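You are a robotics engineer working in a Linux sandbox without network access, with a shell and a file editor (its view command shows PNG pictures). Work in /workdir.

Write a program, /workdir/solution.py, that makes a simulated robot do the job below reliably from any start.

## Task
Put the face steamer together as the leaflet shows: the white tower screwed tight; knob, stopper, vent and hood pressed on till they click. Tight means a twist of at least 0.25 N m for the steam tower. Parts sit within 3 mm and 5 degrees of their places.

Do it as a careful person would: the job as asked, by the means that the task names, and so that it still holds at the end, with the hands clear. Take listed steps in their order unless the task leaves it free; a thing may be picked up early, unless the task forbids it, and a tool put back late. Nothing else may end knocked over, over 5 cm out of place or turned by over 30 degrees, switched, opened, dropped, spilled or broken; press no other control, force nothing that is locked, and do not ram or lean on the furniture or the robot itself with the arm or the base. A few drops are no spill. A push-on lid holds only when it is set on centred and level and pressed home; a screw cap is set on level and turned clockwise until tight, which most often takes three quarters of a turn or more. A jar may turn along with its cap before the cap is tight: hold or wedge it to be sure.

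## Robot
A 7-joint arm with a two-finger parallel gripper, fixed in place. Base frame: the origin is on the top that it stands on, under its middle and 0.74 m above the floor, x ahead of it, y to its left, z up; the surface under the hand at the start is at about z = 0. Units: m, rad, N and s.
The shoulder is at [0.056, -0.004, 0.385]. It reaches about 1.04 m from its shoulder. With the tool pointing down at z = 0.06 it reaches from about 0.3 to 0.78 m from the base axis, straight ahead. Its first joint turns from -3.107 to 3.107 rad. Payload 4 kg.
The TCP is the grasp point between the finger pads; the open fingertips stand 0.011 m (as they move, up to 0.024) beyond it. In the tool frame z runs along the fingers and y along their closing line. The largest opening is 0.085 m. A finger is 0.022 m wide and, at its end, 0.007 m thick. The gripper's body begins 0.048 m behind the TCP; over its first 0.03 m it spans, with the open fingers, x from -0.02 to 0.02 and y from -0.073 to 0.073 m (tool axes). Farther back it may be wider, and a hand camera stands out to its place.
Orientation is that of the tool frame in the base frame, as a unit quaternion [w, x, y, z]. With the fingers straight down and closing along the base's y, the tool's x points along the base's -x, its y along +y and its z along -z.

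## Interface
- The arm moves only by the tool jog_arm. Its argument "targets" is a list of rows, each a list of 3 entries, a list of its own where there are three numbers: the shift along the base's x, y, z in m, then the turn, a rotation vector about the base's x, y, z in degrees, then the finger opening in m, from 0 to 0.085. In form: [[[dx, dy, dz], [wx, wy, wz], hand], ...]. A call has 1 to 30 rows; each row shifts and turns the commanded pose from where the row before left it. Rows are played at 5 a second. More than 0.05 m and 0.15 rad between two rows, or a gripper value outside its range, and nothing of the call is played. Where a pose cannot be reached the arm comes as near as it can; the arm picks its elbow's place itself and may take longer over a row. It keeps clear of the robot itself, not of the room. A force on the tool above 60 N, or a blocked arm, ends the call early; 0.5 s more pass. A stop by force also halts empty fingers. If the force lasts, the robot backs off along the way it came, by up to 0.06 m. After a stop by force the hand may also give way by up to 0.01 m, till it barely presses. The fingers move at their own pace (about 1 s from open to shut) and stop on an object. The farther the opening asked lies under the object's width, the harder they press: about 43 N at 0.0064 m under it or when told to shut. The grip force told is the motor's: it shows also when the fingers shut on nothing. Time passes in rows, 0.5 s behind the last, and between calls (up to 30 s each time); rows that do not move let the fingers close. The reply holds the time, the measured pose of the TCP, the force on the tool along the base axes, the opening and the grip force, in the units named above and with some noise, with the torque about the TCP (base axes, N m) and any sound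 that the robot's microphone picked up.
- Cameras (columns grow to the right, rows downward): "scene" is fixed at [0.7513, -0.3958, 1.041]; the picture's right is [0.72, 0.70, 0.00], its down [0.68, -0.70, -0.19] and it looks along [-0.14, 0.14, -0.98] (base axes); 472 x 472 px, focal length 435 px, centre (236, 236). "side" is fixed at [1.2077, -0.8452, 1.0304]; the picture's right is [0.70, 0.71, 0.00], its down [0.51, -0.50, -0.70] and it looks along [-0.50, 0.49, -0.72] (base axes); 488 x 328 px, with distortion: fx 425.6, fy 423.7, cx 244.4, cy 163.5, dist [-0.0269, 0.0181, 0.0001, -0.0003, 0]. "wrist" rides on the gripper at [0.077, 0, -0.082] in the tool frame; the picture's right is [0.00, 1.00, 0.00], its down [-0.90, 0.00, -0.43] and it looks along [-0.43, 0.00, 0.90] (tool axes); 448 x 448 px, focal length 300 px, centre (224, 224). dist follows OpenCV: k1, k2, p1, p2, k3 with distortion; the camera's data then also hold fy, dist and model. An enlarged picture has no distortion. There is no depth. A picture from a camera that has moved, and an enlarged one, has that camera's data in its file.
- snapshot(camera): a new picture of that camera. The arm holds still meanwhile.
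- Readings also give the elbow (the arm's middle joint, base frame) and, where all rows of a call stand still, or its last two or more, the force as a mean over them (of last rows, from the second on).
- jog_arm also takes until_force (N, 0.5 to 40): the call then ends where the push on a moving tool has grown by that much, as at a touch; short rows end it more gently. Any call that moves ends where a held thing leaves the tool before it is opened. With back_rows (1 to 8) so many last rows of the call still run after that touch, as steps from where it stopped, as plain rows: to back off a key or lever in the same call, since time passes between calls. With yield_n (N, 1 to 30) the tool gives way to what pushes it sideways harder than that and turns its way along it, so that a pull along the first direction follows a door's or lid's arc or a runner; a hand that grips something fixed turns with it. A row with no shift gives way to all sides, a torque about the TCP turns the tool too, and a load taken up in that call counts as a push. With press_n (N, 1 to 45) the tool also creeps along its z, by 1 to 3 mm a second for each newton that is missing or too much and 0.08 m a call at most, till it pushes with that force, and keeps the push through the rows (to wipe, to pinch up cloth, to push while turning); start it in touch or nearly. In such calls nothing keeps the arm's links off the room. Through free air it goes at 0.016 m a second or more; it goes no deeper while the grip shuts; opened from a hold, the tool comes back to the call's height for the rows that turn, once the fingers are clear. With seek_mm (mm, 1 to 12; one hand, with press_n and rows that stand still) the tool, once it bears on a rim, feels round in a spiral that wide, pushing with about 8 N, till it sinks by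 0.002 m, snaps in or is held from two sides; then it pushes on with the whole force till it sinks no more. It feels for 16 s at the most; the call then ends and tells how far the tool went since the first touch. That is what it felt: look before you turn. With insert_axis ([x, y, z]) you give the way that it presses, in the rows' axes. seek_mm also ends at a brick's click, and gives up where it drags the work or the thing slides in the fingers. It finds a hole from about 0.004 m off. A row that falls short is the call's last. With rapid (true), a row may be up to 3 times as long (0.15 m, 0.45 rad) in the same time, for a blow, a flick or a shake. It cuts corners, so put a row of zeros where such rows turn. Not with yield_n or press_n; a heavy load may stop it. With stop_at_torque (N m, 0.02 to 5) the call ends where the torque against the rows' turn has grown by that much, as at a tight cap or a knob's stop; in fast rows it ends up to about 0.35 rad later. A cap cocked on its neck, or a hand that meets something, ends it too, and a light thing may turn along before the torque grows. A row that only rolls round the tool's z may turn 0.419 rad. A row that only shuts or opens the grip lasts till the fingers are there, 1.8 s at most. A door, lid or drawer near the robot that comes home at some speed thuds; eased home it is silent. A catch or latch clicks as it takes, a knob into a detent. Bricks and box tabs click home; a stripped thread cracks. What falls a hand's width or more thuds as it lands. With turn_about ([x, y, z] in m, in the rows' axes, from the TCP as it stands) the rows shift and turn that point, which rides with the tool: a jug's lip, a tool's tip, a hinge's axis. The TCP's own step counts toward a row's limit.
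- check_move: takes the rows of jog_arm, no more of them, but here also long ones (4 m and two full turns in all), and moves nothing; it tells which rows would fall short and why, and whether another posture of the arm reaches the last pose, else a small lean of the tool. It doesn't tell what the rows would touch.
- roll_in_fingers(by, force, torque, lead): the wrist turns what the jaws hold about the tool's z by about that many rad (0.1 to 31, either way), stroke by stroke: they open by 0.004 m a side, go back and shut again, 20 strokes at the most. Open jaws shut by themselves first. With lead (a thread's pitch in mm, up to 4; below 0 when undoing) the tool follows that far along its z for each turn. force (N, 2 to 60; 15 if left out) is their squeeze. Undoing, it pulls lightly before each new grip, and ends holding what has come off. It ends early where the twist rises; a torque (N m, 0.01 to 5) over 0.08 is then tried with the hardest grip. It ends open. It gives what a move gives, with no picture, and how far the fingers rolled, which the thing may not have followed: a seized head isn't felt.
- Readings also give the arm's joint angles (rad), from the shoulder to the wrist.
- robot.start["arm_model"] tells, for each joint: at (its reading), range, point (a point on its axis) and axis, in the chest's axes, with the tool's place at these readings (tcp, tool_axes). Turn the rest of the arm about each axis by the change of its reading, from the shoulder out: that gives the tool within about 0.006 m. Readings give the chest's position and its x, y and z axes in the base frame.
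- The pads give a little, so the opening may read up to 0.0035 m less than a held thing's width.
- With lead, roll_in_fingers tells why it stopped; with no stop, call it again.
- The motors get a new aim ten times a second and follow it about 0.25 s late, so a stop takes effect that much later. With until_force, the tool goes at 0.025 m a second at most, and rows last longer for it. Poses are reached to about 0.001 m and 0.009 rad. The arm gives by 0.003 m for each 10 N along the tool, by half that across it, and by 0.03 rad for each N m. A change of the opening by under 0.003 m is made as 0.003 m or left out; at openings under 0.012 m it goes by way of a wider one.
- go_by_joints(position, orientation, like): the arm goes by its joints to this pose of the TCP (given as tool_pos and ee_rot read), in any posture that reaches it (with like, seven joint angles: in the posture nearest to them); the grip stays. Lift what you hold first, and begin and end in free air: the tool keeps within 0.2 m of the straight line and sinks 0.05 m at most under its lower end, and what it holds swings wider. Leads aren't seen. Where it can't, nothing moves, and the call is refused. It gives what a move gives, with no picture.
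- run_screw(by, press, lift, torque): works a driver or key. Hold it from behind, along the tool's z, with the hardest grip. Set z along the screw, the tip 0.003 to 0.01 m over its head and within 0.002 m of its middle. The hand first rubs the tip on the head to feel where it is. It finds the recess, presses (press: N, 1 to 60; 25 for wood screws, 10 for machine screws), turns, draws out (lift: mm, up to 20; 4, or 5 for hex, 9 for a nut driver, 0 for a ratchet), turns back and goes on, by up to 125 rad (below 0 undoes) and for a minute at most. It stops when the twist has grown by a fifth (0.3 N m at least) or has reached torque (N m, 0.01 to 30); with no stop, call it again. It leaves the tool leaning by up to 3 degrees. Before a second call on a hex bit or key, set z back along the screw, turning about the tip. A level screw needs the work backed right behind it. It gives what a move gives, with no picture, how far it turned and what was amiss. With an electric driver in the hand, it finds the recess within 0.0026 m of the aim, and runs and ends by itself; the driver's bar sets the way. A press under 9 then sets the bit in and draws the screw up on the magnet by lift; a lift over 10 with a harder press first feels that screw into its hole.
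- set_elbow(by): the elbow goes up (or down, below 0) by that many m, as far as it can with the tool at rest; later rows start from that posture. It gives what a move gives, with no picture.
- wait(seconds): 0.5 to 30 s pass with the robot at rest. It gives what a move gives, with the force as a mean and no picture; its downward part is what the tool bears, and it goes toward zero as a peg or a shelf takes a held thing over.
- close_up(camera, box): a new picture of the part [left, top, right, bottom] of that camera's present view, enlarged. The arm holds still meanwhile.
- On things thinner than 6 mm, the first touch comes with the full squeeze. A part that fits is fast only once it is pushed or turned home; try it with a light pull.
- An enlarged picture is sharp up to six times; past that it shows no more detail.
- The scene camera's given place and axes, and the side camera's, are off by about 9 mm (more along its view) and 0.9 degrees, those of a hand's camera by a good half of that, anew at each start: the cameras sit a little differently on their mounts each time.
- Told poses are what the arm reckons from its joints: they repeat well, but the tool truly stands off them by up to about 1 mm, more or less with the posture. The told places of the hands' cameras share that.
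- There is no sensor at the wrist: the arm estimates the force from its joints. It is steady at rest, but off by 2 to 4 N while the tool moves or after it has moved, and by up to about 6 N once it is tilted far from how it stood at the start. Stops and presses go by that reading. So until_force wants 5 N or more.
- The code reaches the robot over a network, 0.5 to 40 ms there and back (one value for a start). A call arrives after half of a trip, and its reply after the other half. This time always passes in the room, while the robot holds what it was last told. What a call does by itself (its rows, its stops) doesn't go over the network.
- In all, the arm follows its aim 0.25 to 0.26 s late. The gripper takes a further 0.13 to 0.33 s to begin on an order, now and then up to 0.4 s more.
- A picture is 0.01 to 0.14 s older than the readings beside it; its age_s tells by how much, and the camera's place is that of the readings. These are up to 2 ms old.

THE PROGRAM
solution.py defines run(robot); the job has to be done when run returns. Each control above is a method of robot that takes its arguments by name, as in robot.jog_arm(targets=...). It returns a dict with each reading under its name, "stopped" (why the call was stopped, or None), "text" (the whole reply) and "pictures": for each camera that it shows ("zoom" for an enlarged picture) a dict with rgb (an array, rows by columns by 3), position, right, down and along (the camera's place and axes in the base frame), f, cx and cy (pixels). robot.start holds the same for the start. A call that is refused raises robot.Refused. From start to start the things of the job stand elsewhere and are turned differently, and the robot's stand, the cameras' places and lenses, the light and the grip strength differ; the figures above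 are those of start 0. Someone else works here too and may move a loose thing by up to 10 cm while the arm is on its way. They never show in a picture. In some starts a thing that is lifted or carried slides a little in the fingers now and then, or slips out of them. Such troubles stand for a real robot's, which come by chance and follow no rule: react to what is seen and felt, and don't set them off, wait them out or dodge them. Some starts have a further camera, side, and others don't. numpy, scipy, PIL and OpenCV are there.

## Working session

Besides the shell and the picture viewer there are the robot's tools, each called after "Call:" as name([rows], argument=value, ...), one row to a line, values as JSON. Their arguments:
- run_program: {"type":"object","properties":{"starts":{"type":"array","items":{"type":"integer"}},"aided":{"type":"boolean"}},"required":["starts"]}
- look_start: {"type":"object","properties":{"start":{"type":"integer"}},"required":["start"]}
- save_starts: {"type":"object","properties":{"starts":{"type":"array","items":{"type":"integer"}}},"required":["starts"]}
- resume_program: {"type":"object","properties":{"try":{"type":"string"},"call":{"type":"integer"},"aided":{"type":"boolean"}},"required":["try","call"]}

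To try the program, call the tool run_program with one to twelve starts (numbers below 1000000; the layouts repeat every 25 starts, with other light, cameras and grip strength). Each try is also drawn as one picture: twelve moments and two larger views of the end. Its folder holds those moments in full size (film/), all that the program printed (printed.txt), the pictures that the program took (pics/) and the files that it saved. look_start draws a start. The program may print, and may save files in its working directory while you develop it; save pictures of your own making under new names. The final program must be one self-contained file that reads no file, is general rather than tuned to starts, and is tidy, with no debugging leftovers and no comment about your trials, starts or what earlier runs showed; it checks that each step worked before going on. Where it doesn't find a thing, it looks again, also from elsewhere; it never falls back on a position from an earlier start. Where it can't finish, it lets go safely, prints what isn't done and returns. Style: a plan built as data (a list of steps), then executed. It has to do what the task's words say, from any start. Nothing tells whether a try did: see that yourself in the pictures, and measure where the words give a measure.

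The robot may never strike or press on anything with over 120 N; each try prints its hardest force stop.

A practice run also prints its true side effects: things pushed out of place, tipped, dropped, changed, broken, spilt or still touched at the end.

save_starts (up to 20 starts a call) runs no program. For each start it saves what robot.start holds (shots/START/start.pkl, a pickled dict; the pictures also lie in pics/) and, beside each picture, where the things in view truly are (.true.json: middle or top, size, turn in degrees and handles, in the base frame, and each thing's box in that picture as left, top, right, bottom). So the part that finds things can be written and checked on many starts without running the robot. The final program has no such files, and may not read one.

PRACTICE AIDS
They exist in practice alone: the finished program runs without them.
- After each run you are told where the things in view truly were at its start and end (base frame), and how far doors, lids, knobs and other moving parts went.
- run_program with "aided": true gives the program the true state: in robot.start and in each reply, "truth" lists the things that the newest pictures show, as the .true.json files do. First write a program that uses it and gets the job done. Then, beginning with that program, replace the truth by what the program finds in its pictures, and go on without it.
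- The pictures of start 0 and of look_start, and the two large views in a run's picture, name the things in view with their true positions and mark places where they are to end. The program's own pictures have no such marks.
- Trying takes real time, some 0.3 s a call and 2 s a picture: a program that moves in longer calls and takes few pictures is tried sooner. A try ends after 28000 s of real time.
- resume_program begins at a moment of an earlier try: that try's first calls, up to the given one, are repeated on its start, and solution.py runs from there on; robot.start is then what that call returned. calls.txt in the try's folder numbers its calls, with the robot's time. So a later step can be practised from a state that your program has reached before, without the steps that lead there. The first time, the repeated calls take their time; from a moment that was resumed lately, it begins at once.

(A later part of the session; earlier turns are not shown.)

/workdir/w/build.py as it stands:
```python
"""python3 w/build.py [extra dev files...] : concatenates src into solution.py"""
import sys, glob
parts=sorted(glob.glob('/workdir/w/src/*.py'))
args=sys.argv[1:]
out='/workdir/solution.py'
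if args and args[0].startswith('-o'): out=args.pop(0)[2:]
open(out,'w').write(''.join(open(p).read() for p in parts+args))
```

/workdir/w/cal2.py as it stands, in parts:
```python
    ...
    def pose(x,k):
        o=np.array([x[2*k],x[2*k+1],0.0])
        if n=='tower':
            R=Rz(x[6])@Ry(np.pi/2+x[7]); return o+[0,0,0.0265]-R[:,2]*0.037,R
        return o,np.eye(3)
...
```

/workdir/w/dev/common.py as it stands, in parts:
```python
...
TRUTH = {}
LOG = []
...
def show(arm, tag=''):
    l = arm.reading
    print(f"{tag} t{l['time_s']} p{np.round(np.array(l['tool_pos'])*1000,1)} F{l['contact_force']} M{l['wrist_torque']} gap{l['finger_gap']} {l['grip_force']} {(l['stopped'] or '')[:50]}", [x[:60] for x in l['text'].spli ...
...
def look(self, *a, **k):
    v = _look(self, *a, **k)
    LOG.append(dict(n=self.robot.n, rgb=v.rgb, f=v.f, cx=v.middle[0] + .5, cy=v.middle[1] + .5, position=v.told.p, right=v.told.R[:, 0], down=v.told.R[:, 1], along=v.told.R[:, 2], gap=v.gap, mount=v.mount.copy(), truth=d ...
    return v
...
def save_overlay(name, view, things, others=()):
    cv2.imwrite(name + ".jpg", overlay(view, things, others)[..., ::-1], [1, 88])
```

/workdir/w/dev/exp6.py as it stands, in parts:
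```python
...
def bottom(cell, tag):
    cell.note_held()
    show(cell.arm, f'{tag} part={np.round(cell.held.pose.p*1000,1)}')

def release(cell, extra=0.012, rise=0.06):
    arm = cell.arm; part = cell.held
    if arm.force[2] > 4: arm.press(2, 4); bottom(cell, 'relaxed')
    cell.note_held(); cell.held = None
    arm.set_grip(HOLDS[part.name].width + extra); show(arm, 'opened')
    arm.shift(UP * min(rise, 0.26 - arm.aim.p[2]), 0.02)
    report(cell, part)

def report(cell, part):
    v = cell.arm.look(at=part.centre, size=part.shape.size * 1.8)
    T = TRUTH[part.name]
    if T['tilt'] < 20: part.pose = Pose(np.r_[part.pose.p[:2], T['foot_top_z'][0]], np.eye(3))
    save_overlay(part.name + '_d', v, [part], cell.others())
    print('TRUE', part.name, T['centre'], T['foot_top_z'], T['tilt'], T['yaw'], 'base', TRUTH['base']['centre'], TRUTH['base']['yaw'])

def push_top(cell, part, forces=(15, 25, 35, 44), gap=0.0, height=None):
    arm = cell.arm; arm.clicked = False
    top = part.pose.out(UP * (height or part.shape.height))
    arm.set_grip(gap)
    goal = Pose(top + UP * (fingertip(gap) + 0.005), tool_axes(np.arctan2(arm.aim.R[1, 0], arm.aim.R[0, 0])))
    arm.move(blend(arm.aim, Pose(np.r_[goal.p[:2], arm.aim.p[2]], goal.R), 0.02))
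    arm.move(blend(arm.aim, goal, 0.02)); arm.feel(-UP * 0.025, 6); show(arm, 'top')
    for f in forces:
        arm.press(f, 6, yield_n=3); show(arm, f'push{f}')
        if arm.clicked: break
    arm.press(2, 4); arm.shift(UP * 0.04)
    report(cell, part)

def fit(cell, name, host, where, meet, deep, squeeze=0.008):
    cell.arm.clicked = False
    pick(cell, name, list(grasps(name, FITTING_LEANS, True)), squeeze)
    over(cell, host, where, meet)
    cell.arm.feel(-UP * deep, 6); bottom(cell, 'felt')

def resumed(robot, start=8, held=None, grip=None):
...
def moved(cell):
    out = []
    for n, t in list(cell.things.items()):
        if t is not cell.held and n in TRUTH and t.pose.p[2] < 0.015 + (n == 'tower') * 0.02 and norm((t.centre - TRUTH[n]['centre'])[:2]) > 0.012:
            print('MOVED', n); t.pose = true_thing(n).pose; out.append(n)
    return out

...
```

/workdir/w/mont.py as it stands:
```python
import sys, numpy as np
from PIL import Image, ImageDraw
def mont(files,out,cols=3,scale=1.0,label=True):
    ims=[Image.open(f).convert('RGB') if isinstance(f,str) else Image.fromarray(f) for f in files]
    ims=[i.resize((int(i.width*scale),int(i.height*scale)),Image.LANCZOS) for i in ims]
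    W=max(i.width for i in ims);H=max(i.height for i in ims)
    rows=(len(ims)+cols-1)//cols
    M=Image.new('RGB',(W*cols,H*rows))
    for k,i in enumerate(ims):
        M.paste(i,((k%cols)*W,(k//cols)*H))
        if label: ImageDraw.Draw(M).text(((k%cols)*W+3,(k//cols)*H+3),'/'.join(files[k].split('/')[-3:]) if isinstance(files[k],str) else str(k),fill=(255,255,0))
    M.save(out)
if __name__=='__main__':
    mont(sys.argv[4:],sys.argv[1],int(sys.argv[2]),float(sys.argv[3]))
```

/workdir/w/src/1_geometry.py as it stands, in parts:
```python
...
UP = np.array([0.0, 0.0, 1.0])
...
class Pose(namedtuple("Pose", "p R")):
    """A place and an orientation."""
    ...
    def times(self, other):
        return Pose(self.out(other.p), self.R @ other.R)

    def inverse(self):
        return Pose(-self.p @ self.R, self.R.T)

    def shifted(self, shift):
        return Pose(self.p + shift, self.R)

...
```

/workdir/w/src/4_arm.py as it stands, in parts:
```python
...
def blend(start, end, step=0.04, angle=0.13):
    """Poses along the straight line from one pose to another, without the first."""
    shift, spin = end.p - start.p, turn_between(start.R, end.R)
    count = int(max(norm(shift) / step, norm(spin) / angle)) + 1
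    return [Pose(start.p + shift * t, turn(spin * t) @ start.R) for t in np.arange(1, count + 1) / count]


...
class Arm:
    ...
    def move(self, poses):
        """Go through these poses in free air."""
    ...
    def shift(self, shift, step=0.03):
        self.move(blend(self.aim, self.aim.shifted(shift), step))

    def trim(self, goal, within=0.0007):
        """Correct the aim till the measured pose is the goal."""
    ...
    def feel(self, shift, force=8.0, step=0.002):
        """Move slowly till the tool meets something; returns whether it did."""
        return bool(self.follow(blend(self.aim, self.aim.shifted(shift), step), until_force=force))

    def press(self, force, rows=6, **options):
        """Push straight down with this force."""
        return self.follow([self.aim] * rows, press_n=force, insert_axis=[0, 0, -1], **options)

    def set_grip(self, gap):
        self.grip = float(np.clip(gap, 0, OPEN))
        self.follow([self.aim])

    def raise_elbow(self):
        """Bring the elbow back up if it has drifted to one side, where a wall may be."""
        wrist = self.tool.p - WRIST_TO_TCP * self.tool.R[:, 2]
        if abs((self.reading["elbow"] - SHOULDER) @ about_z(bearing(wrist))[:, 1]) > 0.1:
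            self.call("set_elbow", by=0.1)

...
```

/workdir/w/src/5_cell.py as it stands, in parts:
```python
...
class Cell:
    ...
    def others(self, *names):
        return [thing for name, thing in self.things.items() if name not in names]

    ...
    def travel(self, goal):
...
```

Call:
resume_program(try="022_start8", call=197, aided=true)

```text
start 8: the program ran to its end; ended at 278 s after 33 calls; force stops 0; side effects: steamer tower is still touched; picture: runs/023_start8/film.png
truly, at the start (base frame, m): steamer base middle [0.532, 0.111, 0.036], turned -135.0 degrees; scale filter middle [0.756, 0.123, 0.029], turned 51.0 degrees; teal boiler seal middle [0.594, 0.431, 0.004], turned 135.0 degrees; aroma cup middle [0.589, 0.309, 0.015], turned 42.0 degrees; lemon scent wick middle [0.675, 0.121, 0.018], turned -15.0 degrees; blue water tank middle [0.345, -0.03, 0.046], turned -35.0 degrees; timer knob middle [0.297, 0.067, 0.008], turned 9.0 degrees; steam tower middle [0.667, 0.229, 0.027], turned -103.0 degrees; purple steam vent middle [0.582, -0.001, 0.018], turned -63.0 degrees; steam hood middle [0.401, 0.267, 0.033], turned 41.0 degrees; tank stopper middle [0.322, -0.176, 0.01], turned 154.0 degrees; steamer leaflet middle [0.576, -0.251, 0.133], turned -131.0 degrees
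truly, at the end (base frame, m): steamer base middle [0.531, 0.11, 0.036], turned -135.0 degrees; teal boiler seal middle [0.566, 0.134, 0.056], turned 101.0 degrees; aroma cup middle [0.589, 0.309, 0.015], turned 42.0 degrees; lemon scent wick middle [0.675, 0.121, 0.018], turned -15.0 degrees; blue water tank middle [0.345, -0.03, 0.046], turned -35.0 degrees; timer knob middle [0.499, 0.13, 0.062], turned 14.0 degrees; steam tower middle [0.566, 0.134, 0.097], turned -145.0 degrees; purple steam vent middle [0.582, -0.001, 0.018], turned -63.0 degrees; steam hood middle [0.401, 0.267, 0.033], turned 41.0 degrees; tank stopper middle [0.322, -0.176, 0.01], turned 154.0 degrees; steamer leaflet middle [0.576, -0.251, 0.133], turned -131.0 degrees
h 90.3 t250.2 p[566.2 134.8 100.3] F[-9.5, -5.2, 30.6] M[0.16, 0.45, 0.13] gap0.0519 52.3  
h 87.2 t251.5 p[566.3 134.8 100.3] F[-9.0, -3.8, 30.0] M[-0.11, 0.29, 0.23] gap0.0519 51.8  
h 84.5 t252.8 p[566.3 134.8 100.2] F[-8.7, -3.2, 28.3] M[0.12, 0.31, 0.12] gap0.0519 52.2  
[0.06, 0.134] -130.0 0 [0.531, 0.11, 0.036] -134.0
h 81.6 t254.2 p[566.3 134.8 100.1] F[-9.1, -3.7, 31.7] M[0.0, 0.46, 0.14] gap0.0519 51.9  
h 78.9 t255.5 p[566.3 134.8 100.1] F[-7.3, -2.7, 29.6] M[-0.26, 0.78, 0.11] gap0.0519 52.6  
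h 76.4 t256.8 p[566.3 134.8 100. ] F[-9.5, -3.6, 29.4] M[-0.09, 0.33, 0.38] gap0.0519 52.2  
[0.06, 0.134] -138.0 0 [0.531, 0.11, 0.036] -134.0
h 74.1 t258.1 p[566.4 134.9  99.6] F[-9.8, -4.3, 30.7] M[-0.07, 0.38, 0.57] gap0.0519 52.2  
h 71.6 t259.5 p[566.6 135.5  99.2] F[-8.0, -2.4, 28.0] M[-0.26, 0.5, 0.89] gap0.0519 52.4  
h 68.8 t260.8 p[566.8 135.9  98.3] F[-8.4, -3.3, 29.4] M[0.0, 0.46, 1.03] gap0.0524 53.6  
[0.06, 0.134] -142.0 0 [0.531, 0.11, 0.036] -134.0
h 65.7 t262.1 p[567.2 136.2  96.4] F[-6.4, -2.8, 28.2] M[0.04, 0.32, 0.85] gap0.0528 54.8  
h 63.2 t263.4 p[567.1 136.6  95.7] F[-6.8, -3.0, 29.5] M[0.08, 0.19, 0.91] gap0.0528 56.2  
h 60.3 t264.7 p[567.8 137.5  95.2] F[-5.9, -1.5, 29.9] M[0.12, 0.46, 0.86] gap0.0528 56.8  
[0.06, 0.134] -142.0 0 [0.531, 0.11, 0.036] -134.0
h 57.3 t266.1 p[568.6 138.6  95.4] F[-4.2, -0.7, 28.8] M[0.15, 0.36, 0.68] gap0.0528 56.3  
h 54.1 t267.4 p[569.5 139.2  95.4] F[-1.9, 0.3, 28.6] M[0.3, 0.42, 0.52] gap0.0528 54.9  
h 51.1 t268.7 p[570.6 139.6  95.4] F[0.0, 0.3, 31.5] M[0.69, 1.34, 0.82] gap0.0524 54.3  
[0.06, 0.134] -143.0 0 [0.531, 0.11, 0.036] -134.0
h 49.0 t270.1 p[570.5 139.1  95.4] F[0.4, 0.1, 30.6] M[0.45, 1.05, 1.29] gap0.0519 52.8  
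h 46.2 t271.4 p[571.3 139.8  95.4] F[2.5, 1.5, 28.5] M[0.35, 1.08, 0.6] gap0.0524 53.1  
h 43.4 t272.7 p[572.2 140.2  95.3] F[1.6, 3.2, 28.6] M[0.02, 0.13, 0.82] gap0.0524 53.8  
[0.06, 0.134] -144.0 0 [0.531, 0.11, 0.036] -134.0
h 41.9 t274.0 p[572.4 140.1  95.2] F[4.7, 2.7, 29.3] M[-0.09, 0.81, 1.65] gap0.0524 54.6  
h 37.9 t275.3 p[573.9 140.5  95.1] F[6.9, 3.0, 29.9] M[0.03, 1.16, 1.24] gap0.0528 56.4  
h 34.7 t276.6 p[575.5 140.6  95.3] F[8.9, 2.7, 30.7] M[0.69, 1.09, 1.33] gap0.0528 56.4  
[0.06, 0.134] -145.0 0 [0.531, 0.11, 0.036] -134.0
h 31.6 t278.0 p[576.2 140.8  95.5] F[5.9, 8.2, 29.6] M[-0.12, -0.43, 1.68] gap0.0524 55.5
```

```bash
cd /workdir; cat > w/dev/exp13.py <<'E'

def go(cell, name, host, where, meet, seat, push=None, squeeze=0.008):
    arm = cell.arm
    fit(cell, name, host, where, meet, meet + 0.008 - seat, squeeze); print(TRUTH[name]['foot_top_z'], 'click', arm.clicked)
    arm.feel(-UP * (cell.held.pose.p[2] - seat + 0.008), 18); bottom(cell, 'deeper')
    part = cell.held
    release(cell, 0.012, 0.03)
    if push is not None: push_top(cell, part, gap=push)

def run(robot):
    arm, cell = resumed(robot); B = SteamerBase
    try:
        arm.set_grip(0.07); arm.shift(UP * 0.06); arm.raise_elbow(); arm.raise_elbow(); print(arm.reading['joint angles'])
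        go(cell, 'cup', 'tower', UP * 0.074, 0.134, 0.112, 0.028)
        go(cell, 'wick', 'cup', UP * 0.03, 0.142, 0.116, 0.0)
        go(cell, 'tank', 'base', B.WELL + UP * 0.024, 0.052, 0.028, 0.012)
        go(cell, 'stopper', 'tank', UP * 0.092, 0.120, 0.111, 0.0)
    finally:
        pickle.dump(LOG, open('log.pkl', 'wb'))
E
python3 w/build.py w/dev/common.py w/dev/first8.py w/dev/exp6.py w/dev/exp13.py
```

```text
(no output)
```

Call:
resume_program(try="022_start8", call=201, aided=true)

```text
start 8: the program crashed; ended at 350 s after 89 calls; force stops 0; side effects: steamer tank is still touched; picture: runs/024_start8/film.png
truly, at the start (base frame, m): steamer base middle [0.532, 0.111, 0.036], turned -135.0 degrees; scale filter middle [0.756, 0.123, 0.029], turned 51.0 degrees; teal boiler seal middle [0.594, 0.431, 0.004], turned 135.0 degrees; aroma cup middle [0.589, 0.309, 0.015], turned 42.0 degrees; lemon scent wick middle [0.675, 0.121, 0.018], turned -15.0 degrees; blue water tank middle [0.345, -0.03, 0.046], turned -35.0 degrees; timer knob middle [0.297, 0.067, 0.008], turned 9.0 degrees; steam tower middle [0.667, 0.229, 0.027], turned -103.0 degrees; purple steam vent middle [0.582, -0.001, 0.018], turned -63.0 degrees; steam hood middle [0.401, 0.267, 0.033], turned 41.0 degrees; tank stopper middle [0.322, -0.176, 0.01], turned 154.0 degrees; steamer leaflet middle [0.576, -0.251, 0.133], turned -131.0 degrees
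truly, at the end (base frame, m): steamer base middle [0.532, 0.109, 0.036], turned -131.0 degrees; teal boiler seal middle [0.566, 0.135, 0.056], turned 107.0 degrees; aroma cup middle [0.565, 0.135, 0.127], turned 31.0 degrees; lemon scent wick middle [0.564, 0.135, 0.134], turned -15.0 degrees; blue water tank middle [0.508, 0.064, 0.074], turned -15.0 degrees; timer knob middle [0.498, 0.127, 0.062], turned 18.0 degrees; steam tower middle [0.565, 0.135, 0.097], turned -141.0 degrees; purple steam vent middle [0.582, -0.001, 0.018], turned -63.0 degrees; steam hood middle [0.401, 0.267, 0.033], turned 41.0 degrees; tank stopper middle [0.322, -0.176, 0.01], turned 154.0 degrees; steamer leaflet middle [0.576, -0.251, 0.133], turned -131.0 degrees
 p[564.5 134.9 175.3] F[0.7, -0.3, 1.0] M[0.2, 0.2, 0.14] gap0.0 47.2 stopped in row 5: the force on the tool changed by 
push15 t319.2 p[565.2 135.5 166.7] F[-1.6, -0.5, 11.3] M[0.1, 0.26, 0.11] gap0.0 46.0  
push25 t320.9 p[565.3 135.6 163.9] F[-2.0, -1.2, 23.7] M[0.1, 0.35, 0.15] gap0.0 46.9  
push35 t322.6 p[565.6 135.4 162.8] F[-1.8, -2.3, 34.4] M[0.06, 0.33, 0.16] gap0.0 47.0  
push44 t324.3 p[565.8 135.5 162.3] F[-2.4, -2.4, 43.6] M[0.1, 0.32, 0.16] gap0.0 46.5  
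TRUE wick [0.564, 0.135, 0.134] [0.116, 0.152] 0 -15.0 base [0.532, 0.109, 0.036] -131.0
tank seen [-0.1 -0.7  0. ] [0.75 0.66]
tank closed t334.0 p[345.  -30.5  68.6] F[0.6, -0.5, -0.6] M[0.17, 0.07, 0.24] gap0.0499 55.4  
tank gripped [-0.4 -0.2  0. ] [0.68 0.52] in hand [-0.4  1.  68.6]
host [-0.8 -0.5 -0. ] [0.81 0.16] part [0.63 0.52] [0.509, 0.064, 0.12] 0 [0.5085 0.0632 0.12  ]
over part=[506.8  63.4  56.2] t339.2 p[507.3  63.7 124.8] F[0.3, -0.3, -1.0] M[0.17, 0.02, 0.06] gap0.0499 55.1  
felt part=[506.9  63.   28.1] t343.2 p[507.2  63.4  96.7] F[1.2, -0.5, 0.0] M[0.17, 0.12, 0.14] gap0.0499 54.5 stopped in row 17: the force on the tool changed b 
[0.028, 0.12] click False
deeper part=[506.8  63.2  28.1] t345.0 p[507.3  63.5  96.7] F[1.4, -0.6, 0.4] M[0.2, 0.22, 0.1] gap0.0499 55.1 stopped in row 5: the force on the tool changed by 
opened t346.2 p[507.3  63.4  96.6] F[1.5, -0.4, -0.2] M[0.24, 0.2, 0.09] gap0.0627 0.0  
TRUE tank [0.507, 0.064, 0.074] [0.028, 0.12] 0 -15.0 base [0.532, 0.109, 0.036] -131.0
Traceback (most recent call last):
  File "solution.py", line 1065, in run
    go(cell, 'tank', 'base', B.WELL + UP * 0.024, 0.052, 0.028, 0.012)
    ~~^^^^^^^^^^^^^^^^^^^^^^^^^^^^^^^^^^^^^^^^^^^^^^^^^^^^^^^^^^^^^^^^
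  File "solution.py", line 1057, in go
    if push is not None: push_top(cell, part, gap=push)
                         ~~~~~~~~^^^^^^^^^^^^^^^^^^^^^^
  File "solution.py", line 990, in push_top
    arm.move(blend(arm.aim, Pose(np.r_[goal.p[:2], arm.aim.p[2]], goal.R), 0.02))
    ~~~~~~~~^^^^^^^^^^^^^^^^^^^^^^^^^^^^^^^^^^^^^^^^^^^^^^^^^^^^^^^^^^^^^^^^^^^^^
  File "solution.py", line 647, in move
    raise Setback(f"the arm did not get where it should ({stopped or 'it fell short'})")
<run_path>.Setback: the arm did not get where it should (it fell short)
```

```bash
cd /workdir/runs/024_start8; head -34 printed.txt | cut -c1-190; tail -4 trace.txt | cut -c1-250; tail -5 calls.txt;  python3 ../../w/mont.py ../../w/a.png 4 0.42 cup_[a-d].jpg wick_[a-d].jpg tank_[a-d].jpg
```

```text
[0.148, 0.787, -0.19, 1.539, 0.188, 0.834, 0.873]
cup seen [-0.5 -0.4  0. ] [0.76 0.89]
cup closed t263.0 p[588.2 308.9  46.1] F[0.1, -1.5, -0.7] M[0.36, 0.06, 0.06] gap0.0385 48.9  
cup gripped [ 0.1 -0.1  0. ] [0.68 0.78] in hand [ 0.4  0.4 46. ]
MOVED filter
host [-0.1 -0.2  0. ] [0.71 0.77] part [0.58 0.78] [0.566, 0.134, 0.171] 0 [0.5661 0.1336 0.1709]
over part=[564.8 134.3 138. ] t269.1 p[564.7 134.8 184. ] F[0.5, -0.3, -0.2] M[0.2, 0.0, 0.01] gap0.0385 48.7  
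felt part=[564.6 134.5 112.2] t272.7 p[564.5 134.9 158.3] F[-0.5, 0.7, 1.3] M[0.03, -0.02, 0.17] gap0.0385 48.6 stopped in row 15: the force on the tool changed b 
[0.112, 0.142] click False
deeper part=[565.1 134.7 112.1] t274.2 p[565.  135.1 158.2] F[-5.2, -1.0, 15.0] M[0.12, 0.18, 0.12] gap0.0385 48.6  
relaxed part=[564.3 134.7 112.2] t275.6 p[564.2 135.2 158.2] F[0.0, 0.1, 0.5] M[0.02, -0.02, 0.14] gap0.0385 49.0  
opened t276.7 p[564.2 135.2 158.1] F[-0.3, 0.3, 0.2] M[0.03, 0.0, 0.14] gap0.0528 0.0  
TRUE cup [0.565, 0.135, 0.127] [0.112, 0.142] 0 30.0 base [0.532, 0.109, 0.036] -131.0
top t282.1 p[565.6 134.2 165.7] F[-0.8, -0.8, -0.3] M[0.1, -0.11, 0.11] gap0.0275 0.5 stopped in row 5: the force on the tool changed by 
push15 t283.9 p[565.3 134.  165.6] F[-2.9, -1.2, 14.9] M[0.06, 0.01, 0.16] gap0.0279 0.8  
push25 t285.6 p[565.3 134.3 165.5] F[-2.9, -1.0, 24.1] M[0.17, 0.07, 0.12] gap0.0279 2.7  
push35 t287.3 p[565.4 134.5 165.4] F[-3.7, -1.8, 35.3] M[0.08, 0.13, 0.12] gap0.0284 3.6  
push44 t289.0 p[565.7 133.9 165.5] F[-3.4, -2.3, 43.7] M[0.08, 0.04, 0.02] gap0.0273 7.3  
TRUE cup [0.565, 0.135, 0.127] [0.112, 0.142] 0 31.0 base [0.532, 0.109, 0.036] -131.0
wick seen [-0.1 -0.   0. ] [0.91 0.58]
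wick closed t298.3 p[674.6 121.4  52.2] F[-1.0, 0.4, 2.1] M[0.08, -0.04, 0.04] gap0.0191 8.5  
wick gripped [ 0.9 -1.6  0. ] [0.51 0.31] in hand [ 0.6  2.5 52.2]
host [0.1 0.2 0. ] [0.76 0.59] part [0.4  0.31] [0.563, 0.137, 0.182] 0 [0.5639 0.1346 0.1814]
over part=[564.7 135.2 146.7] t303.7 p[563.6 137.2 198.9] F[-0.2, -0.5, 0.2] M[-0.04, -0.03, 0.16] gap0.0191 8.6  
felt part=[564.  135.1 115.6] t308.1 p[562.9 137.1 167.8] F[0.7, -0.2, 1.4] M[0.04, 0.16, 0.11] gap0.0191 8.6 stopped in row 18: the force on the tool changed b 
[0.116, 0.152] click False
deeper part=[564.5 135.2 115.5] t309.4 p[563.2 137.2 167.7] F[-3.3, -1.3, 13.5] M[0.04, 0.24, 0.12] gap0.0191 8.9  
relaxed part=[564.4 135.3 115.5] t310.7 p[563.3 137.3 167.7] F[0.8, -0.1, 1.2] M[0.04, 0.15, 0.11] gap0.0191 7.8  
opened t312.0 p[563.3 137.3 167.6] F[1.0, -0.1, 0.8] M[0.04, 0.16, 0.11] gap0.0376 0.0  
TRUE wick [0.564, 0.136, 0.134] [0.116, 0.152] 0 -15.0 base [0.532, 0.109, 0.036] -131.0
top t317.4 p[564.5 134.9 175.3] F[0.7, -0.3, 1.0] M[0.2, 0.2, 0.14] gap0.0 47.2 stopped in row 5: the force on the tool changed by 
push15 t319.2 p[565.2 135.5 166.7] F[-1.6, -0.5, 11.3] M[0.1, 0.26, 0.11] gap0.0 46.0  
push25 t320.9 p[565.3 135.6 163.9] F[-2.0, -1.2, 23.7] M[0.1, 0.35, 0.15] gap0.0 46.9  
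push35 t322.6 p[565.6 135.4 162.8] F[-1.8, -2.3, 34.4] M[0.06, 0.33, 0.16] gap0.0 47.0  
84 jog_arm 2 [ 0.  0. 30.] 0.0624  | t347.1 p[507.1  63.5 127.1] F[2.1, 0.0, -1.8] M[0.08, 0.27, -0.01] g0.0627 0.1 q[ 0.13  0.73 -0.01  1.83 -0.01  0.58  0.14] []
85 close_up    {'camera': 'wrist'} | tNone p0 FNone MNone gNone None q0 
86 jog_arm 1 [0. 0. 0.] 0.012  | t348.8 p[508.8  63.4 133.7] F[-0.4, -0.6, 11.5] M[0.02, 0.21, -0.04] g0.0279 56.0 q[ 0.13  0.71 -0.    1.83 -0.01  0.6   0.14] ['mean force: [0.81, -0.31, 4.96]']
87 jog_arm 1 [-0.5 -0.3  0. ] 0.012  | t349.5 p[508.8  63.8 133.6] F[-1.5, -0.2, 12.1] M[0.18, 0.13, 0.01] g0.0279 57.2 q[ 0.14  0.71  0.    1.83 -0.01  0.59  0.13] []
286 346.2 s jog_arm
287 347.1 s jog_arm
288 347.1 s close_up
289 348.8 s jog_arm
290 349.5 s jog_arm
```

View /workdir/w/a.png

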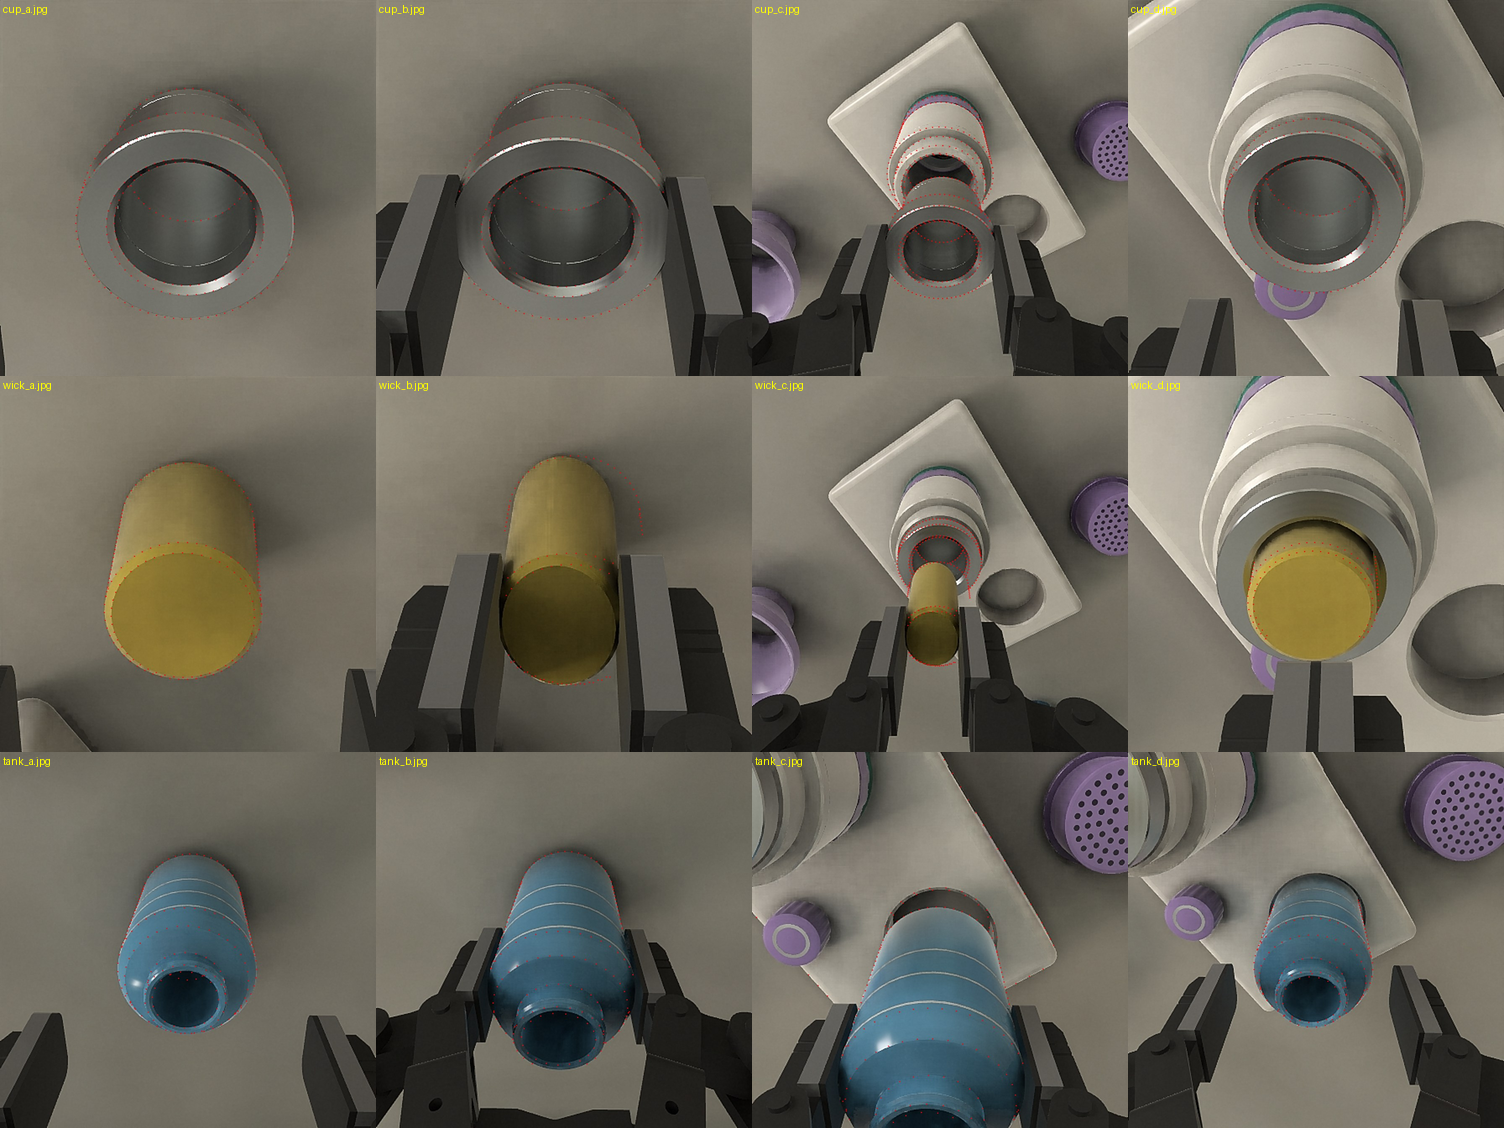

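```bash
cd /workdir; python3 - <<'E'
p='w/dev/exp6.py'; s=open(p).read()
s=s.replace("""    arm.set_grip(gap)
    goal = Pose(top""","""    arm.shift(UP * max(0, top[2] + 0.032 - arm.aim.p[2]))
    arm.set_grip(gap)
    goal = Pose(top""")
s=s.replace("t.pose.p[2] < 0.015 + (n == 'tower') * 0.02 and","t.pose.p[2] < 0.015 + (n == 'tower') * 0.02 and n != 'filter' and")
open(p,'w').write(s)
p='w/dev/exp13.py'; s=open(p).read()
a=s.index("        arm.set_grip(0.07)"); b=s.index("    finally")
s=s[:a]+"""        arm.shift(UP * 0.04); del cell.things['filter']
        go(cell, 'stopper', 'tank', UP * 0.092, 0.120, 0.111, 0.0)
        go(cell, 'vent', 'tower', UP * 0.074, 0.152, 0.122, 0.0)
"""+s[b:]
open(p,'w').write(s)
E
python3 w/build.py w/dev/common.py w/dev/first8.py w/dev/exp6.py w/dev/exp13.py
```

```text
(no output)
```

Call:
resume_program(try="024_start8", call=288, aided=true)

```text
start 8: the program ran to its end; ended at 422 s after 68 calls; force stops 0; side effects: none; picture: runs/025_start8/film.png
truly, at the start (base frame, m): steamer base middle [0.532, 0.111, 0.036], turned -135.0 degrees; scale filter middle [0.756, 0.123, 0.029], turned 51.0 degrees; teal boiler seal middle [0.594, 0.431, 0.004], turned 135.0 degrees; aroma cup middle [0.589, 0.309, 0.015], turned 42.0 degrees; lemon scent wick middle [0.675, 0.121, 0.018], turned -15.0 degrees; blue water tank middle [0.345, -0.03, 0.046], turned -35.0 degrees; timer knob middle [0.297, 0.067, 0.008], turned 9.0 degrees; steam tower middle [0.667, 0.229, 0.027], turned -103.0 degrees; purple steam vent middle [0.582, -0.001, 0.018], turned -63.0 degrees; steam hood middle [0.401, 0.267, 0.033], turned 41.0 degrees; tank stopper middle [0.322, -0.176, 0.01], turned 154.0 degrees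; steamer leaflet middle [0.576, -0.251, 0.133], turned -131.0 degrees
truly, at the end (base frame, m): steamer base middle [0.532, 0.109, 0.036], turned -131.0 degrees; teal boiler seal middle [0.566, 0.135, 0.056], turned 107.0 degrees; aroma cup middle [0.565, 0.135, 0.127], turned 31.0 degrees; lemon scent wick middle [0.564, 0.135, 0.134], turned -15.0 degrees; blue water tank middle [0.508, 0.063, 0.074], turned -17.0 degrees; timer knob middle [0.498, 0.127, 0.062], turned 18.0 degrees; steam tower middle [0.565, 0.135, 0.097], turned -141.0 degrees; purple steam vent middle [0.565, 0.135, 0.139], turned -30.0 degrees; steam hood middle [0.401, 0.267, 0.033], turned 41.0 degrees; tank stopper middle [0.508, 0.063, 0.121], turned -150.0 degrees; steamer leaflet middle [0.576, -0.251, 0.133], turned -131.0 degrees
.6] t367.9 p[508.3  63.5 144. ] F[-2.4, 0.5, 16.5] M[0.03, 0.18, 0.11] gap0.0299 56.0  ['heard: snap']
relaxed part=[507.5  63.4 110.7] t369.2 p[507.8  63.4 144.1] F[1.8, 0.5, 2.5] M[0.04, -0.08, 0.11] gap0.0299 56.6  
opened t370.3 p[506.7  62.6 143.4] F[0.7, 0.0, 0.5] M[0.03, 0.08, 0.13] gap0.042 0.0  
TRUE stopper [0.507, 0.063, 0.121] [0.111, 0.131] 0 -150.0 base [0.532, 0.109, 0.036] -131.0
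top t376.3 p[506.9  62.6 155.1] F[0.9, -0.6, 0.1] M[0.09, 0.06, 0.19] gap0.0 38.1 stopped in row 5: the force on the tool changed by 
push15 t378.0 p[507.8  62.8 154.6] F[-1.8, -1.3, 15.2] M[0.04, 0.21, 0.19] gap0.0 46.7  
push25 t379.7 p[508.3  62.9 154.5] F[-2.2, -1.0, 25.1] M[0.06, 0.17, 0.22] gap0.0 46.8  
push35 t381.5 p[508.2  63.  154.4] F[-2.5, -1.6, 34.3] M[0.05, 0.24, 0.22] gap0.0 46.9  
push44 t383.2 p[508.2  62.8 154.3] F[-2.2, -1.0, 44.8] M[0.08, 0.2, 0.13] gap0.0 47.1  
TRUE stopper [0.508, 0.063, 0.121] [0.111, 0.131] 0 -150.0 base [0.532, 0.109, 0.036] -131.0
vent seen [-0.3 -0.5  0. ] [0.73 0.91]
vent closed t395.6 p[582.1  -1.3  31.4] F[1.0, -1.1, -1.0] M[0.19, 0.17, 0.06] gap0.0508 55.5  
vent gripped [-0.6  0.1  0. ] [0.65 0.83] in hand [-0.9  0.3 30.9]
host [-0.6 -0.1  0. ] [0.69 0.54] part [0.54 0.83] [0.565, 0.135, 0.192] 0 [0.5652 0.1352 0.192 ]
over part=[564.7 135.5 156.1] t400.4 p[565.5 136.1 187. ] F[0.2, 0.1, -1.0] M[0.0, 0.0, 0.0] gap0.0508 54.6  
felt part=[564.5 135.3 123.7] t404.7 p[565.3 135.9 154.6] F[1.1, -0.4, -0.2] M[0.13, 0.12, 0.12] gap0.0508 55.3 stopped in row 19: the force on the tool changed b 
[0.123, 0.158] click False
deeper part=[565.6 135.5 123.4] t406.2 p[566.3 136.1 154.3] F[-2.6, -2.1, 15.3] M[0.09, 0.28, 0.12] gap0.0508 55.9  
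relaxed part=[564.6 135.5 123.7] t407.6 p[565.4 136.1 154.6] F[2.1, -0.4, 1.8] M[0.13, 0.14, 0.12] gap0.0508 55.5  
opened t408.7 p[565.4 136.  153.4] F[1.7, -0.1, -1.0] M[0.13, 0.28, 0.12] gap0.0625 0.1  
TRUE vent [0.565, 0.136, 0.141] [0.123, 0.158] 0 -30.0 base [0.532, 0.109, 0.036] -131.0
top t415.1 p[564.8 134.8 182. ] F[1.5, 0.3, 0.5] M[-0.04, 0.26, 0.06] gap0.0 46.9 stopped in row 5: the force on the tool changed by 
push15 t416.8 p[565.1 134.7 181.5] F[-0.9, -1.4, 15.0] M[-0.1, 0.35, 0.05] gap0.0 47.5  
push25 t418.5 p[565.3 134.7 181.2] F[-0.6, -1.0, 24.0] M[-0.1, 0.39, 0.09] gap0.0 46.6  
push35 t420.2 p[564.8 134.4 180. ] F[-1.0, -1.0, 33.8] M[-0.09, 0.39, 0.01] gap0.0 47.5  ['heard: snap']
TRUE vent [0.565, 0.135, 0.139] [0.122, 0.157] 0 -30.0 base [0.532, 0.109, 0.036] -131.0
```

```bash
cd /workdir/runs/025_start8; head -9 printed.txt | cut -c1-190; tail -1 calls.txt; cd /workdir; cat > w/dev/exp14.py <<'E'

def run(robot):
    arm, cell = resumed(robot); B = SteamerBase
    try:
        for n in ('filter', 'cup', 'wick'): del cell.things[n]
        fit(cell, 'hood', 'vent', UP * 0.035, 0.157, 0.157 + 0.008 - 0.125); print(TRUTH['hood']['foot_top_z'], 'click', arm.clicked)
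        save_overlay('hood_e', arm.look(at=cell.held.centre, size=0.1), [cell.held], cell.others()); print(TRUTH['hood'])
        release(cell, 0.012, 0.03)
    finally:
        pickle.dump(LOG, open('log.pkl', 'wb'))
E
python3 w/build.py w/dev/common.py w/dev/first8.py w/dev/exp6.py w/dev/exp14.py
```

```text
stopper seen [-0.4 -0.4  0. ] [0.7  0.67]
stopper closed t356.6 p[ 322.  -176.6   33.4] F[1.6, -0.2, 1.8] M[0.08, 0.21, 0.19] gap0.0288 34.6  
stopper gripped [0.1 0.1 0. ] [0.67 0.54] in hand [-0.1  0.  33.4]
host [-0.3 -1.   0. ] [0.7 0.5] part [0.37 0.53] [0.508, 0.064, 0.151] 0 [0.5078 0.0647 0.1509]
over part=[506.5  63.  123.3] t364.0 p[507.   63.  156.6] F[0.3, 0.8, -0.4] M[0.03, 0.09, 0.12] gap0.0299 56.3  
felt part=[507.1  63.2 112. ] t366.4 p[507.6  63.2 145.3] F[0.3, 0.2, 1.1] M[-0.06, 0.09, 0.1] gap0.0299 56.0 stopped in row 9: the force on the tool changed by 
[0.112, 0.132] click False
deeper part=[507.9  63.6 110.6] t367.9 p[508.3  63.5 144. ] F[-2.4, 0.5, 16.5] M[0.03, 0.18, 0.11] gap0.0299 56.0  ['heard: snap']
relaxed part=[507.5  63.4 110.7] t369.2 p[507.8  63.4 144.1] F[1.8, 0.5, 2.5] M[0.04, -0.08, 0.11] gap0.0299 56.6  
356 422.5 s close_up
```

Call:
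resume_program(try="025_start8", call=356, aided=true)

```text
start 8: the program crashed; ended at 430 s after 11 calls; force stops 0; side effects: steamer hood is still touched; picture: runs/026_start8/film.png
truly, at the start (base frame, m): steamer base middle [0.532, 0.111, 0.036], turned -135.0 degrees; scale filter middle [0.756, 0.123, 0.029], turned 51.0 degrees; teal boiler seal middle [0.594, 0.431, 0.004], turned 135.0 degrees; aroma cup middle [0.589, 0.309, 0.015], turned 42.0 degrees; lemon scent wick middle [0.675, 0.121, 0.018], turned -15.0 degrees; blue water tank middle [0.345, -0.03, 0.046], turned -35.0 degrees; timer knob middle [0.297, 0.067, 0.008], turned 9.0 degrees; steam tower middle [0.667, 0.229, 0.027], turned -103.0 degrees; purple steam vent middle [0.582, -0.001, 0.018], turned -63.0 degrees; steam hood middle [0.401, 0.267, 0.033], turned 41.0 degrees; tank stopper middle [0.322, -0.176, 0.01], turned 154.0 degrees; steamer leaflet middle [0.576, -0.251, 0.133], turned -131.0 degrees
truly, at the end (base frame, m): steamer base middle [0.532, 0.109, 0.036], turned -131.0 degrees; teal boiler seal middle [0.566, 0.135, 0.056], turned 107.0 degrees; aroma cup middle [0.565, 0.135, 0.127], turned 31.0 degrees; lemon scent wick middle [0.564, 0.135, 0.134], turned -15.0 degrees; blue water tank middle [0.508, 0.063, 0.074], turned -17.0 degrees; timer knob middle [0.498, 0.127, 0.062], turned 18.0 degrees; steam tower middle [0.565, 0.135, 0.097], turned -141.0 degrees; purple steam vent middle [0.565, 0.135, 0.139], turned -30.0 degrees; steam hood middle [0.401, 0.266, 0.073], turned 41.0 degrees; tank stopper middle [0.508, 0.063, 0.121], turned -150.0 degrees
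hood seen [-0.  -1.3  0. ] [0.79 1.03]
hood closed t429.0 p[367.3 304.3  79.6] F[1.8, -0.6, 1.0] M[0.07, 0.24, 0.16] gap0.004 52.9  
hood gripped [-0.4 -0.5  0. ] [0.75 0.77] in hand [-0.6 51.5 79.5]
Traceback (most recent call last):
  File "solution.py", line 1056, in run
    fit(cell, 'hood', 'vent', UP * 0.035, 0.157, 0.157 + 0.008 - 0.125); print(TRUTH['hood']['foot_top_z'], 'click', arm.clicked)
    ~~~^^^^^^^^^^^^^^^^^^^^^^^^^^^^^^^^^^^^^^^^^^^^^^^^^^^^^^^^^^^^^^^^
  File "solution.py", line 1002, in fit
    over(cell, host, where, meet)
    ~~~~^^^^^^^^^^^^^^^^^^^^^^^^^
  File "solution.py", line 956, in over
    cell.travel(reach.tool.shifted(UP * 0.01))
                ^^^^^^^^^^
AttributeError: 'NoneType' object has no attribute 'tool'
```

```bash
cd /workdir; tail -1 runs/026_start8/calls.txt; cat > w/dev/exp14.py <<'E'

def run(robot):
    arm, cell = resumed(robot, held='hood', grip=0.0); B = SteamerBase
    try:
        for n in ('filter', 'cup', 'wick'): del cell.things[n]
        part = cell.held; vent = cell.things['vent']
        tool = Pose(vent.pose.p * [1, 1, 0] + UP * 0.178, part.pose.R).times(cell.in_hand.inverse())
        cell.travel(tool)
        v = arm.look(at=vent.centre, size=0.14); save_overlay('hood_c', v, [part, vent, cell.things['base']], cell.others()); print(TRUTH['hood'], part.centre)
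        tool = tool.shifted(-UP * 0.014); arm.move([tool]); arm.trim(tool); bottom(cell, 'over')
        arm.feel(-UP * 0.045, 6); bottom(cell, 'felt')
        save_overlay('hood_e', arm.look(at=cell.held.centre, size=0.1), [cell.held], cell.others()); print(TRUTH['hood'])
        release(cell, 0.012, 0.03)
        top = part.pose.out(UP * 0.066)
        arm.shift(UP * max(0, top[2] + 0.032 - arm.aim.p[2])); arm.grip = 0.066
        arm.move(blend(arm.aim, Pose(np.r_[top[:2], arm.aim.p[2]], arm.aim.R), 0.02))
        arm.feel(-UP * 0.06, 6); show(arm, 'top')
        save_overlay('hood_f', arm.look(), [part], cell.others())
        for f in (15, 25, 35, 44):
            arm.press(f, 6, yield_n=3); show(arm, f'push{f}')
            if arm.clicked: break
        arm.press(2, 4); arm.shift(UP * 0.04)
        report(cell, part)
    finally:
        pickle.dump(LOG, open('log.pkl', 'wb'))
E
python3 w/build.py w/dev/common.py w/dev/first8.py w/dev/exp6.py w/dev/exp14.py
```

```text
367 430.2 s jog_arm
```

Call:
resume_program(try="026_start8", call=367, aided=true)

```text
start 8: the program ran to its end; ended at 459 s after 21 calls; force stops 0; side effects: none; picture: runs/027_start8/film.png
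truly, at the start (base frame, m): steamer base middle [0.532, 0.111, 0.036], turned -135.0 degrees; scale filter middle [0.756, 0.123, 0.029], turned 51.0 degrees; teal boiler seal middle [0.594, 0.431, 0.004], turned 135.0 degrees; aroma cup middle [0.589, 0.309, 0.015], turned 42.0 degrees; lemon scent wick middle [0.675, 0.121, 0.018], turned -15.0 degrees; blue water tank middle [0.345, -0.03, 0.046], turned -35.0 degrees; timer knob middle [0.297, 0.067, 0.008], turned 9.0 degrees; steam tower middle [0.667, 0.229, 0.027], turned -103.0 degrees; purple steam vent middle [0.582, -0.001, 0.018], turned -63.0 degrees; steam hood middle [0.401, 0.267, 0.033], turned 41.0 degrees; tank stopper middle [0.322, -0.176, 0.01], turned 154.0 degrees; steamer leaflet middle [0.576, -0.251, 0.133], turned -131.0 degrees
truly, at the end (base frame, m): steamer base middle [0.532, 0.109, 0.036], turned -131.0 degrees; teal boiler seal middle [0.566, 0.135, 0.056], turned 107.0 degrees; blue water tank middle [0.508, 0.063, 0.074], turned -17.0 degrees; timer knob middle [0.498, 0.127, 0.062], turned 18.0 degrees; steam tower middle [0.565, 0.135, 0.097], turned -141.0 degrees; purple steam vent middle [0.565, 0.135, 0.139], turned -30.0 degrees; steam hood middle [0.565, 0.135, 0.16], turned 41.0 degrees; tank stopper middle [0.508, 0.063, 0.121], turned -150.0 degrees; steamer leaflet middle [0.576, -0.251, 0.133], turned -131.0 degrees
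{'name': 'steam hood', 'centre': [0.565, 0.134, 0.211], 'size': [0.106, 0.106, 0.066], 'yaw': 41.0, 'tilt': 0, 'foot_top_z': [0.178, 0.244]} [0.56486976 0.13479972 0.21048526]
over part=[565.6 135.2 164.1] t433.9 p[531.9 173.7 243.7] F[0.6, 0.3, -1.1] M[0.04, 0.03, -0.01] gap0.004 52.9  
felt part=[564.9 135.2 128. ] t438.7 p[531.4 173.8 207.6] F[1.0, -0.7, 0.6] M[0.12, 0.18, 0.1] gap0.004 52.7 stopped in row 21: the force on the tool changed b 
{'name': 'steam hood', 'centre': [0.565, 0.135, 0.161], 'size': [0.106, 0.106, 0.066], 'yaw': 41.0, 'tilt': 0, 'foot_top_z': [0.128, 0.194]}
opened t439.8 p[531.4 173.9 207.5] F[1.2, -0.7, -0.2] M[0.12, 0.14, 0.11] gap0.0161 0.1  
TRUE hood [0.565, 0.135, 0.161] [0.128, 0.194] 0 41.0 base [0.532, 0.109, 0.036] -131.0
top t449.7 p[565.9 135.3 185.5] F[-0.7, -0.7, 0.9] M[0.16, -0.06, 0.14] gap0.0664 0.0 stopped in row 30: the force on the tool changed b 
push15 t451.9 p[566.6 135.5 174.4] F[-1.0, -1.2, 7.6] M[0.09, 0.02, 0.22] gap0.0651 0.2  
push25 t453.7 p[566.7 135.4 173.2] F[-2.6, -2.4, 25.3] M[0.09, 0.14, 0.23] gap0.0649 0.1  
push35 t455.4 p[566.6 135.6 172.3] F[-2.0, -1.9, 33.6] M[0.26, 0.28, 0.24] gap0.0649 0.1  ['heard: snap']
TRUE hood [0.565, 0.135, 0.16] [0.127, 0.193] 0 41.0 base [0.532, 0.109, 0.036] -131.0
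```

```bash
cd /workdir/runs/027_start8; python3 ../../w/mont.py ../../w/a.png 4 0.42 ../025_start8/stopper_[a-d].jpg ../025_start8/vent_[a-d].jpg hood_[c-f].jpg; ls /workdir/runs/004_start8/pics | head -50
```

```text
000_scene.json
000_scene.png
000_side.json
000_side.png
000_wrist.json
000_wrist.png
005_wrist.json
005_wrist.png
006_zoom.json
006_zoom.png
008_wrist.json
008_wrist.png
009_zoom.json
009_zoom.png
012_wrist.json
012_wrist.png
013_zoom.json
013_zoom.png
015_wrist.json
015_wrist.png
016_zoom.json
016_zoom.png
019_wrist.json
019_wrist.png
020_zoom.json
020_zoom.png
022_wrist.json
022_wrist.png
023_zoom.json
023_zoom.png
026_wrist.json
026_wrist.png
027_zoom.json
027_zoom.png
029_wrist.json
029_wrist.png
030_zoom.json
030_zoom.png
035_zoom.json
035_zoom.png
039_zoom.json
039_zoom.png
043_zoom.json
043_zoom.png
048_zoom.json
048_zoom.png
052_zoom.json
052_zoom.png
057_zoom.json
057_zoom.png
```

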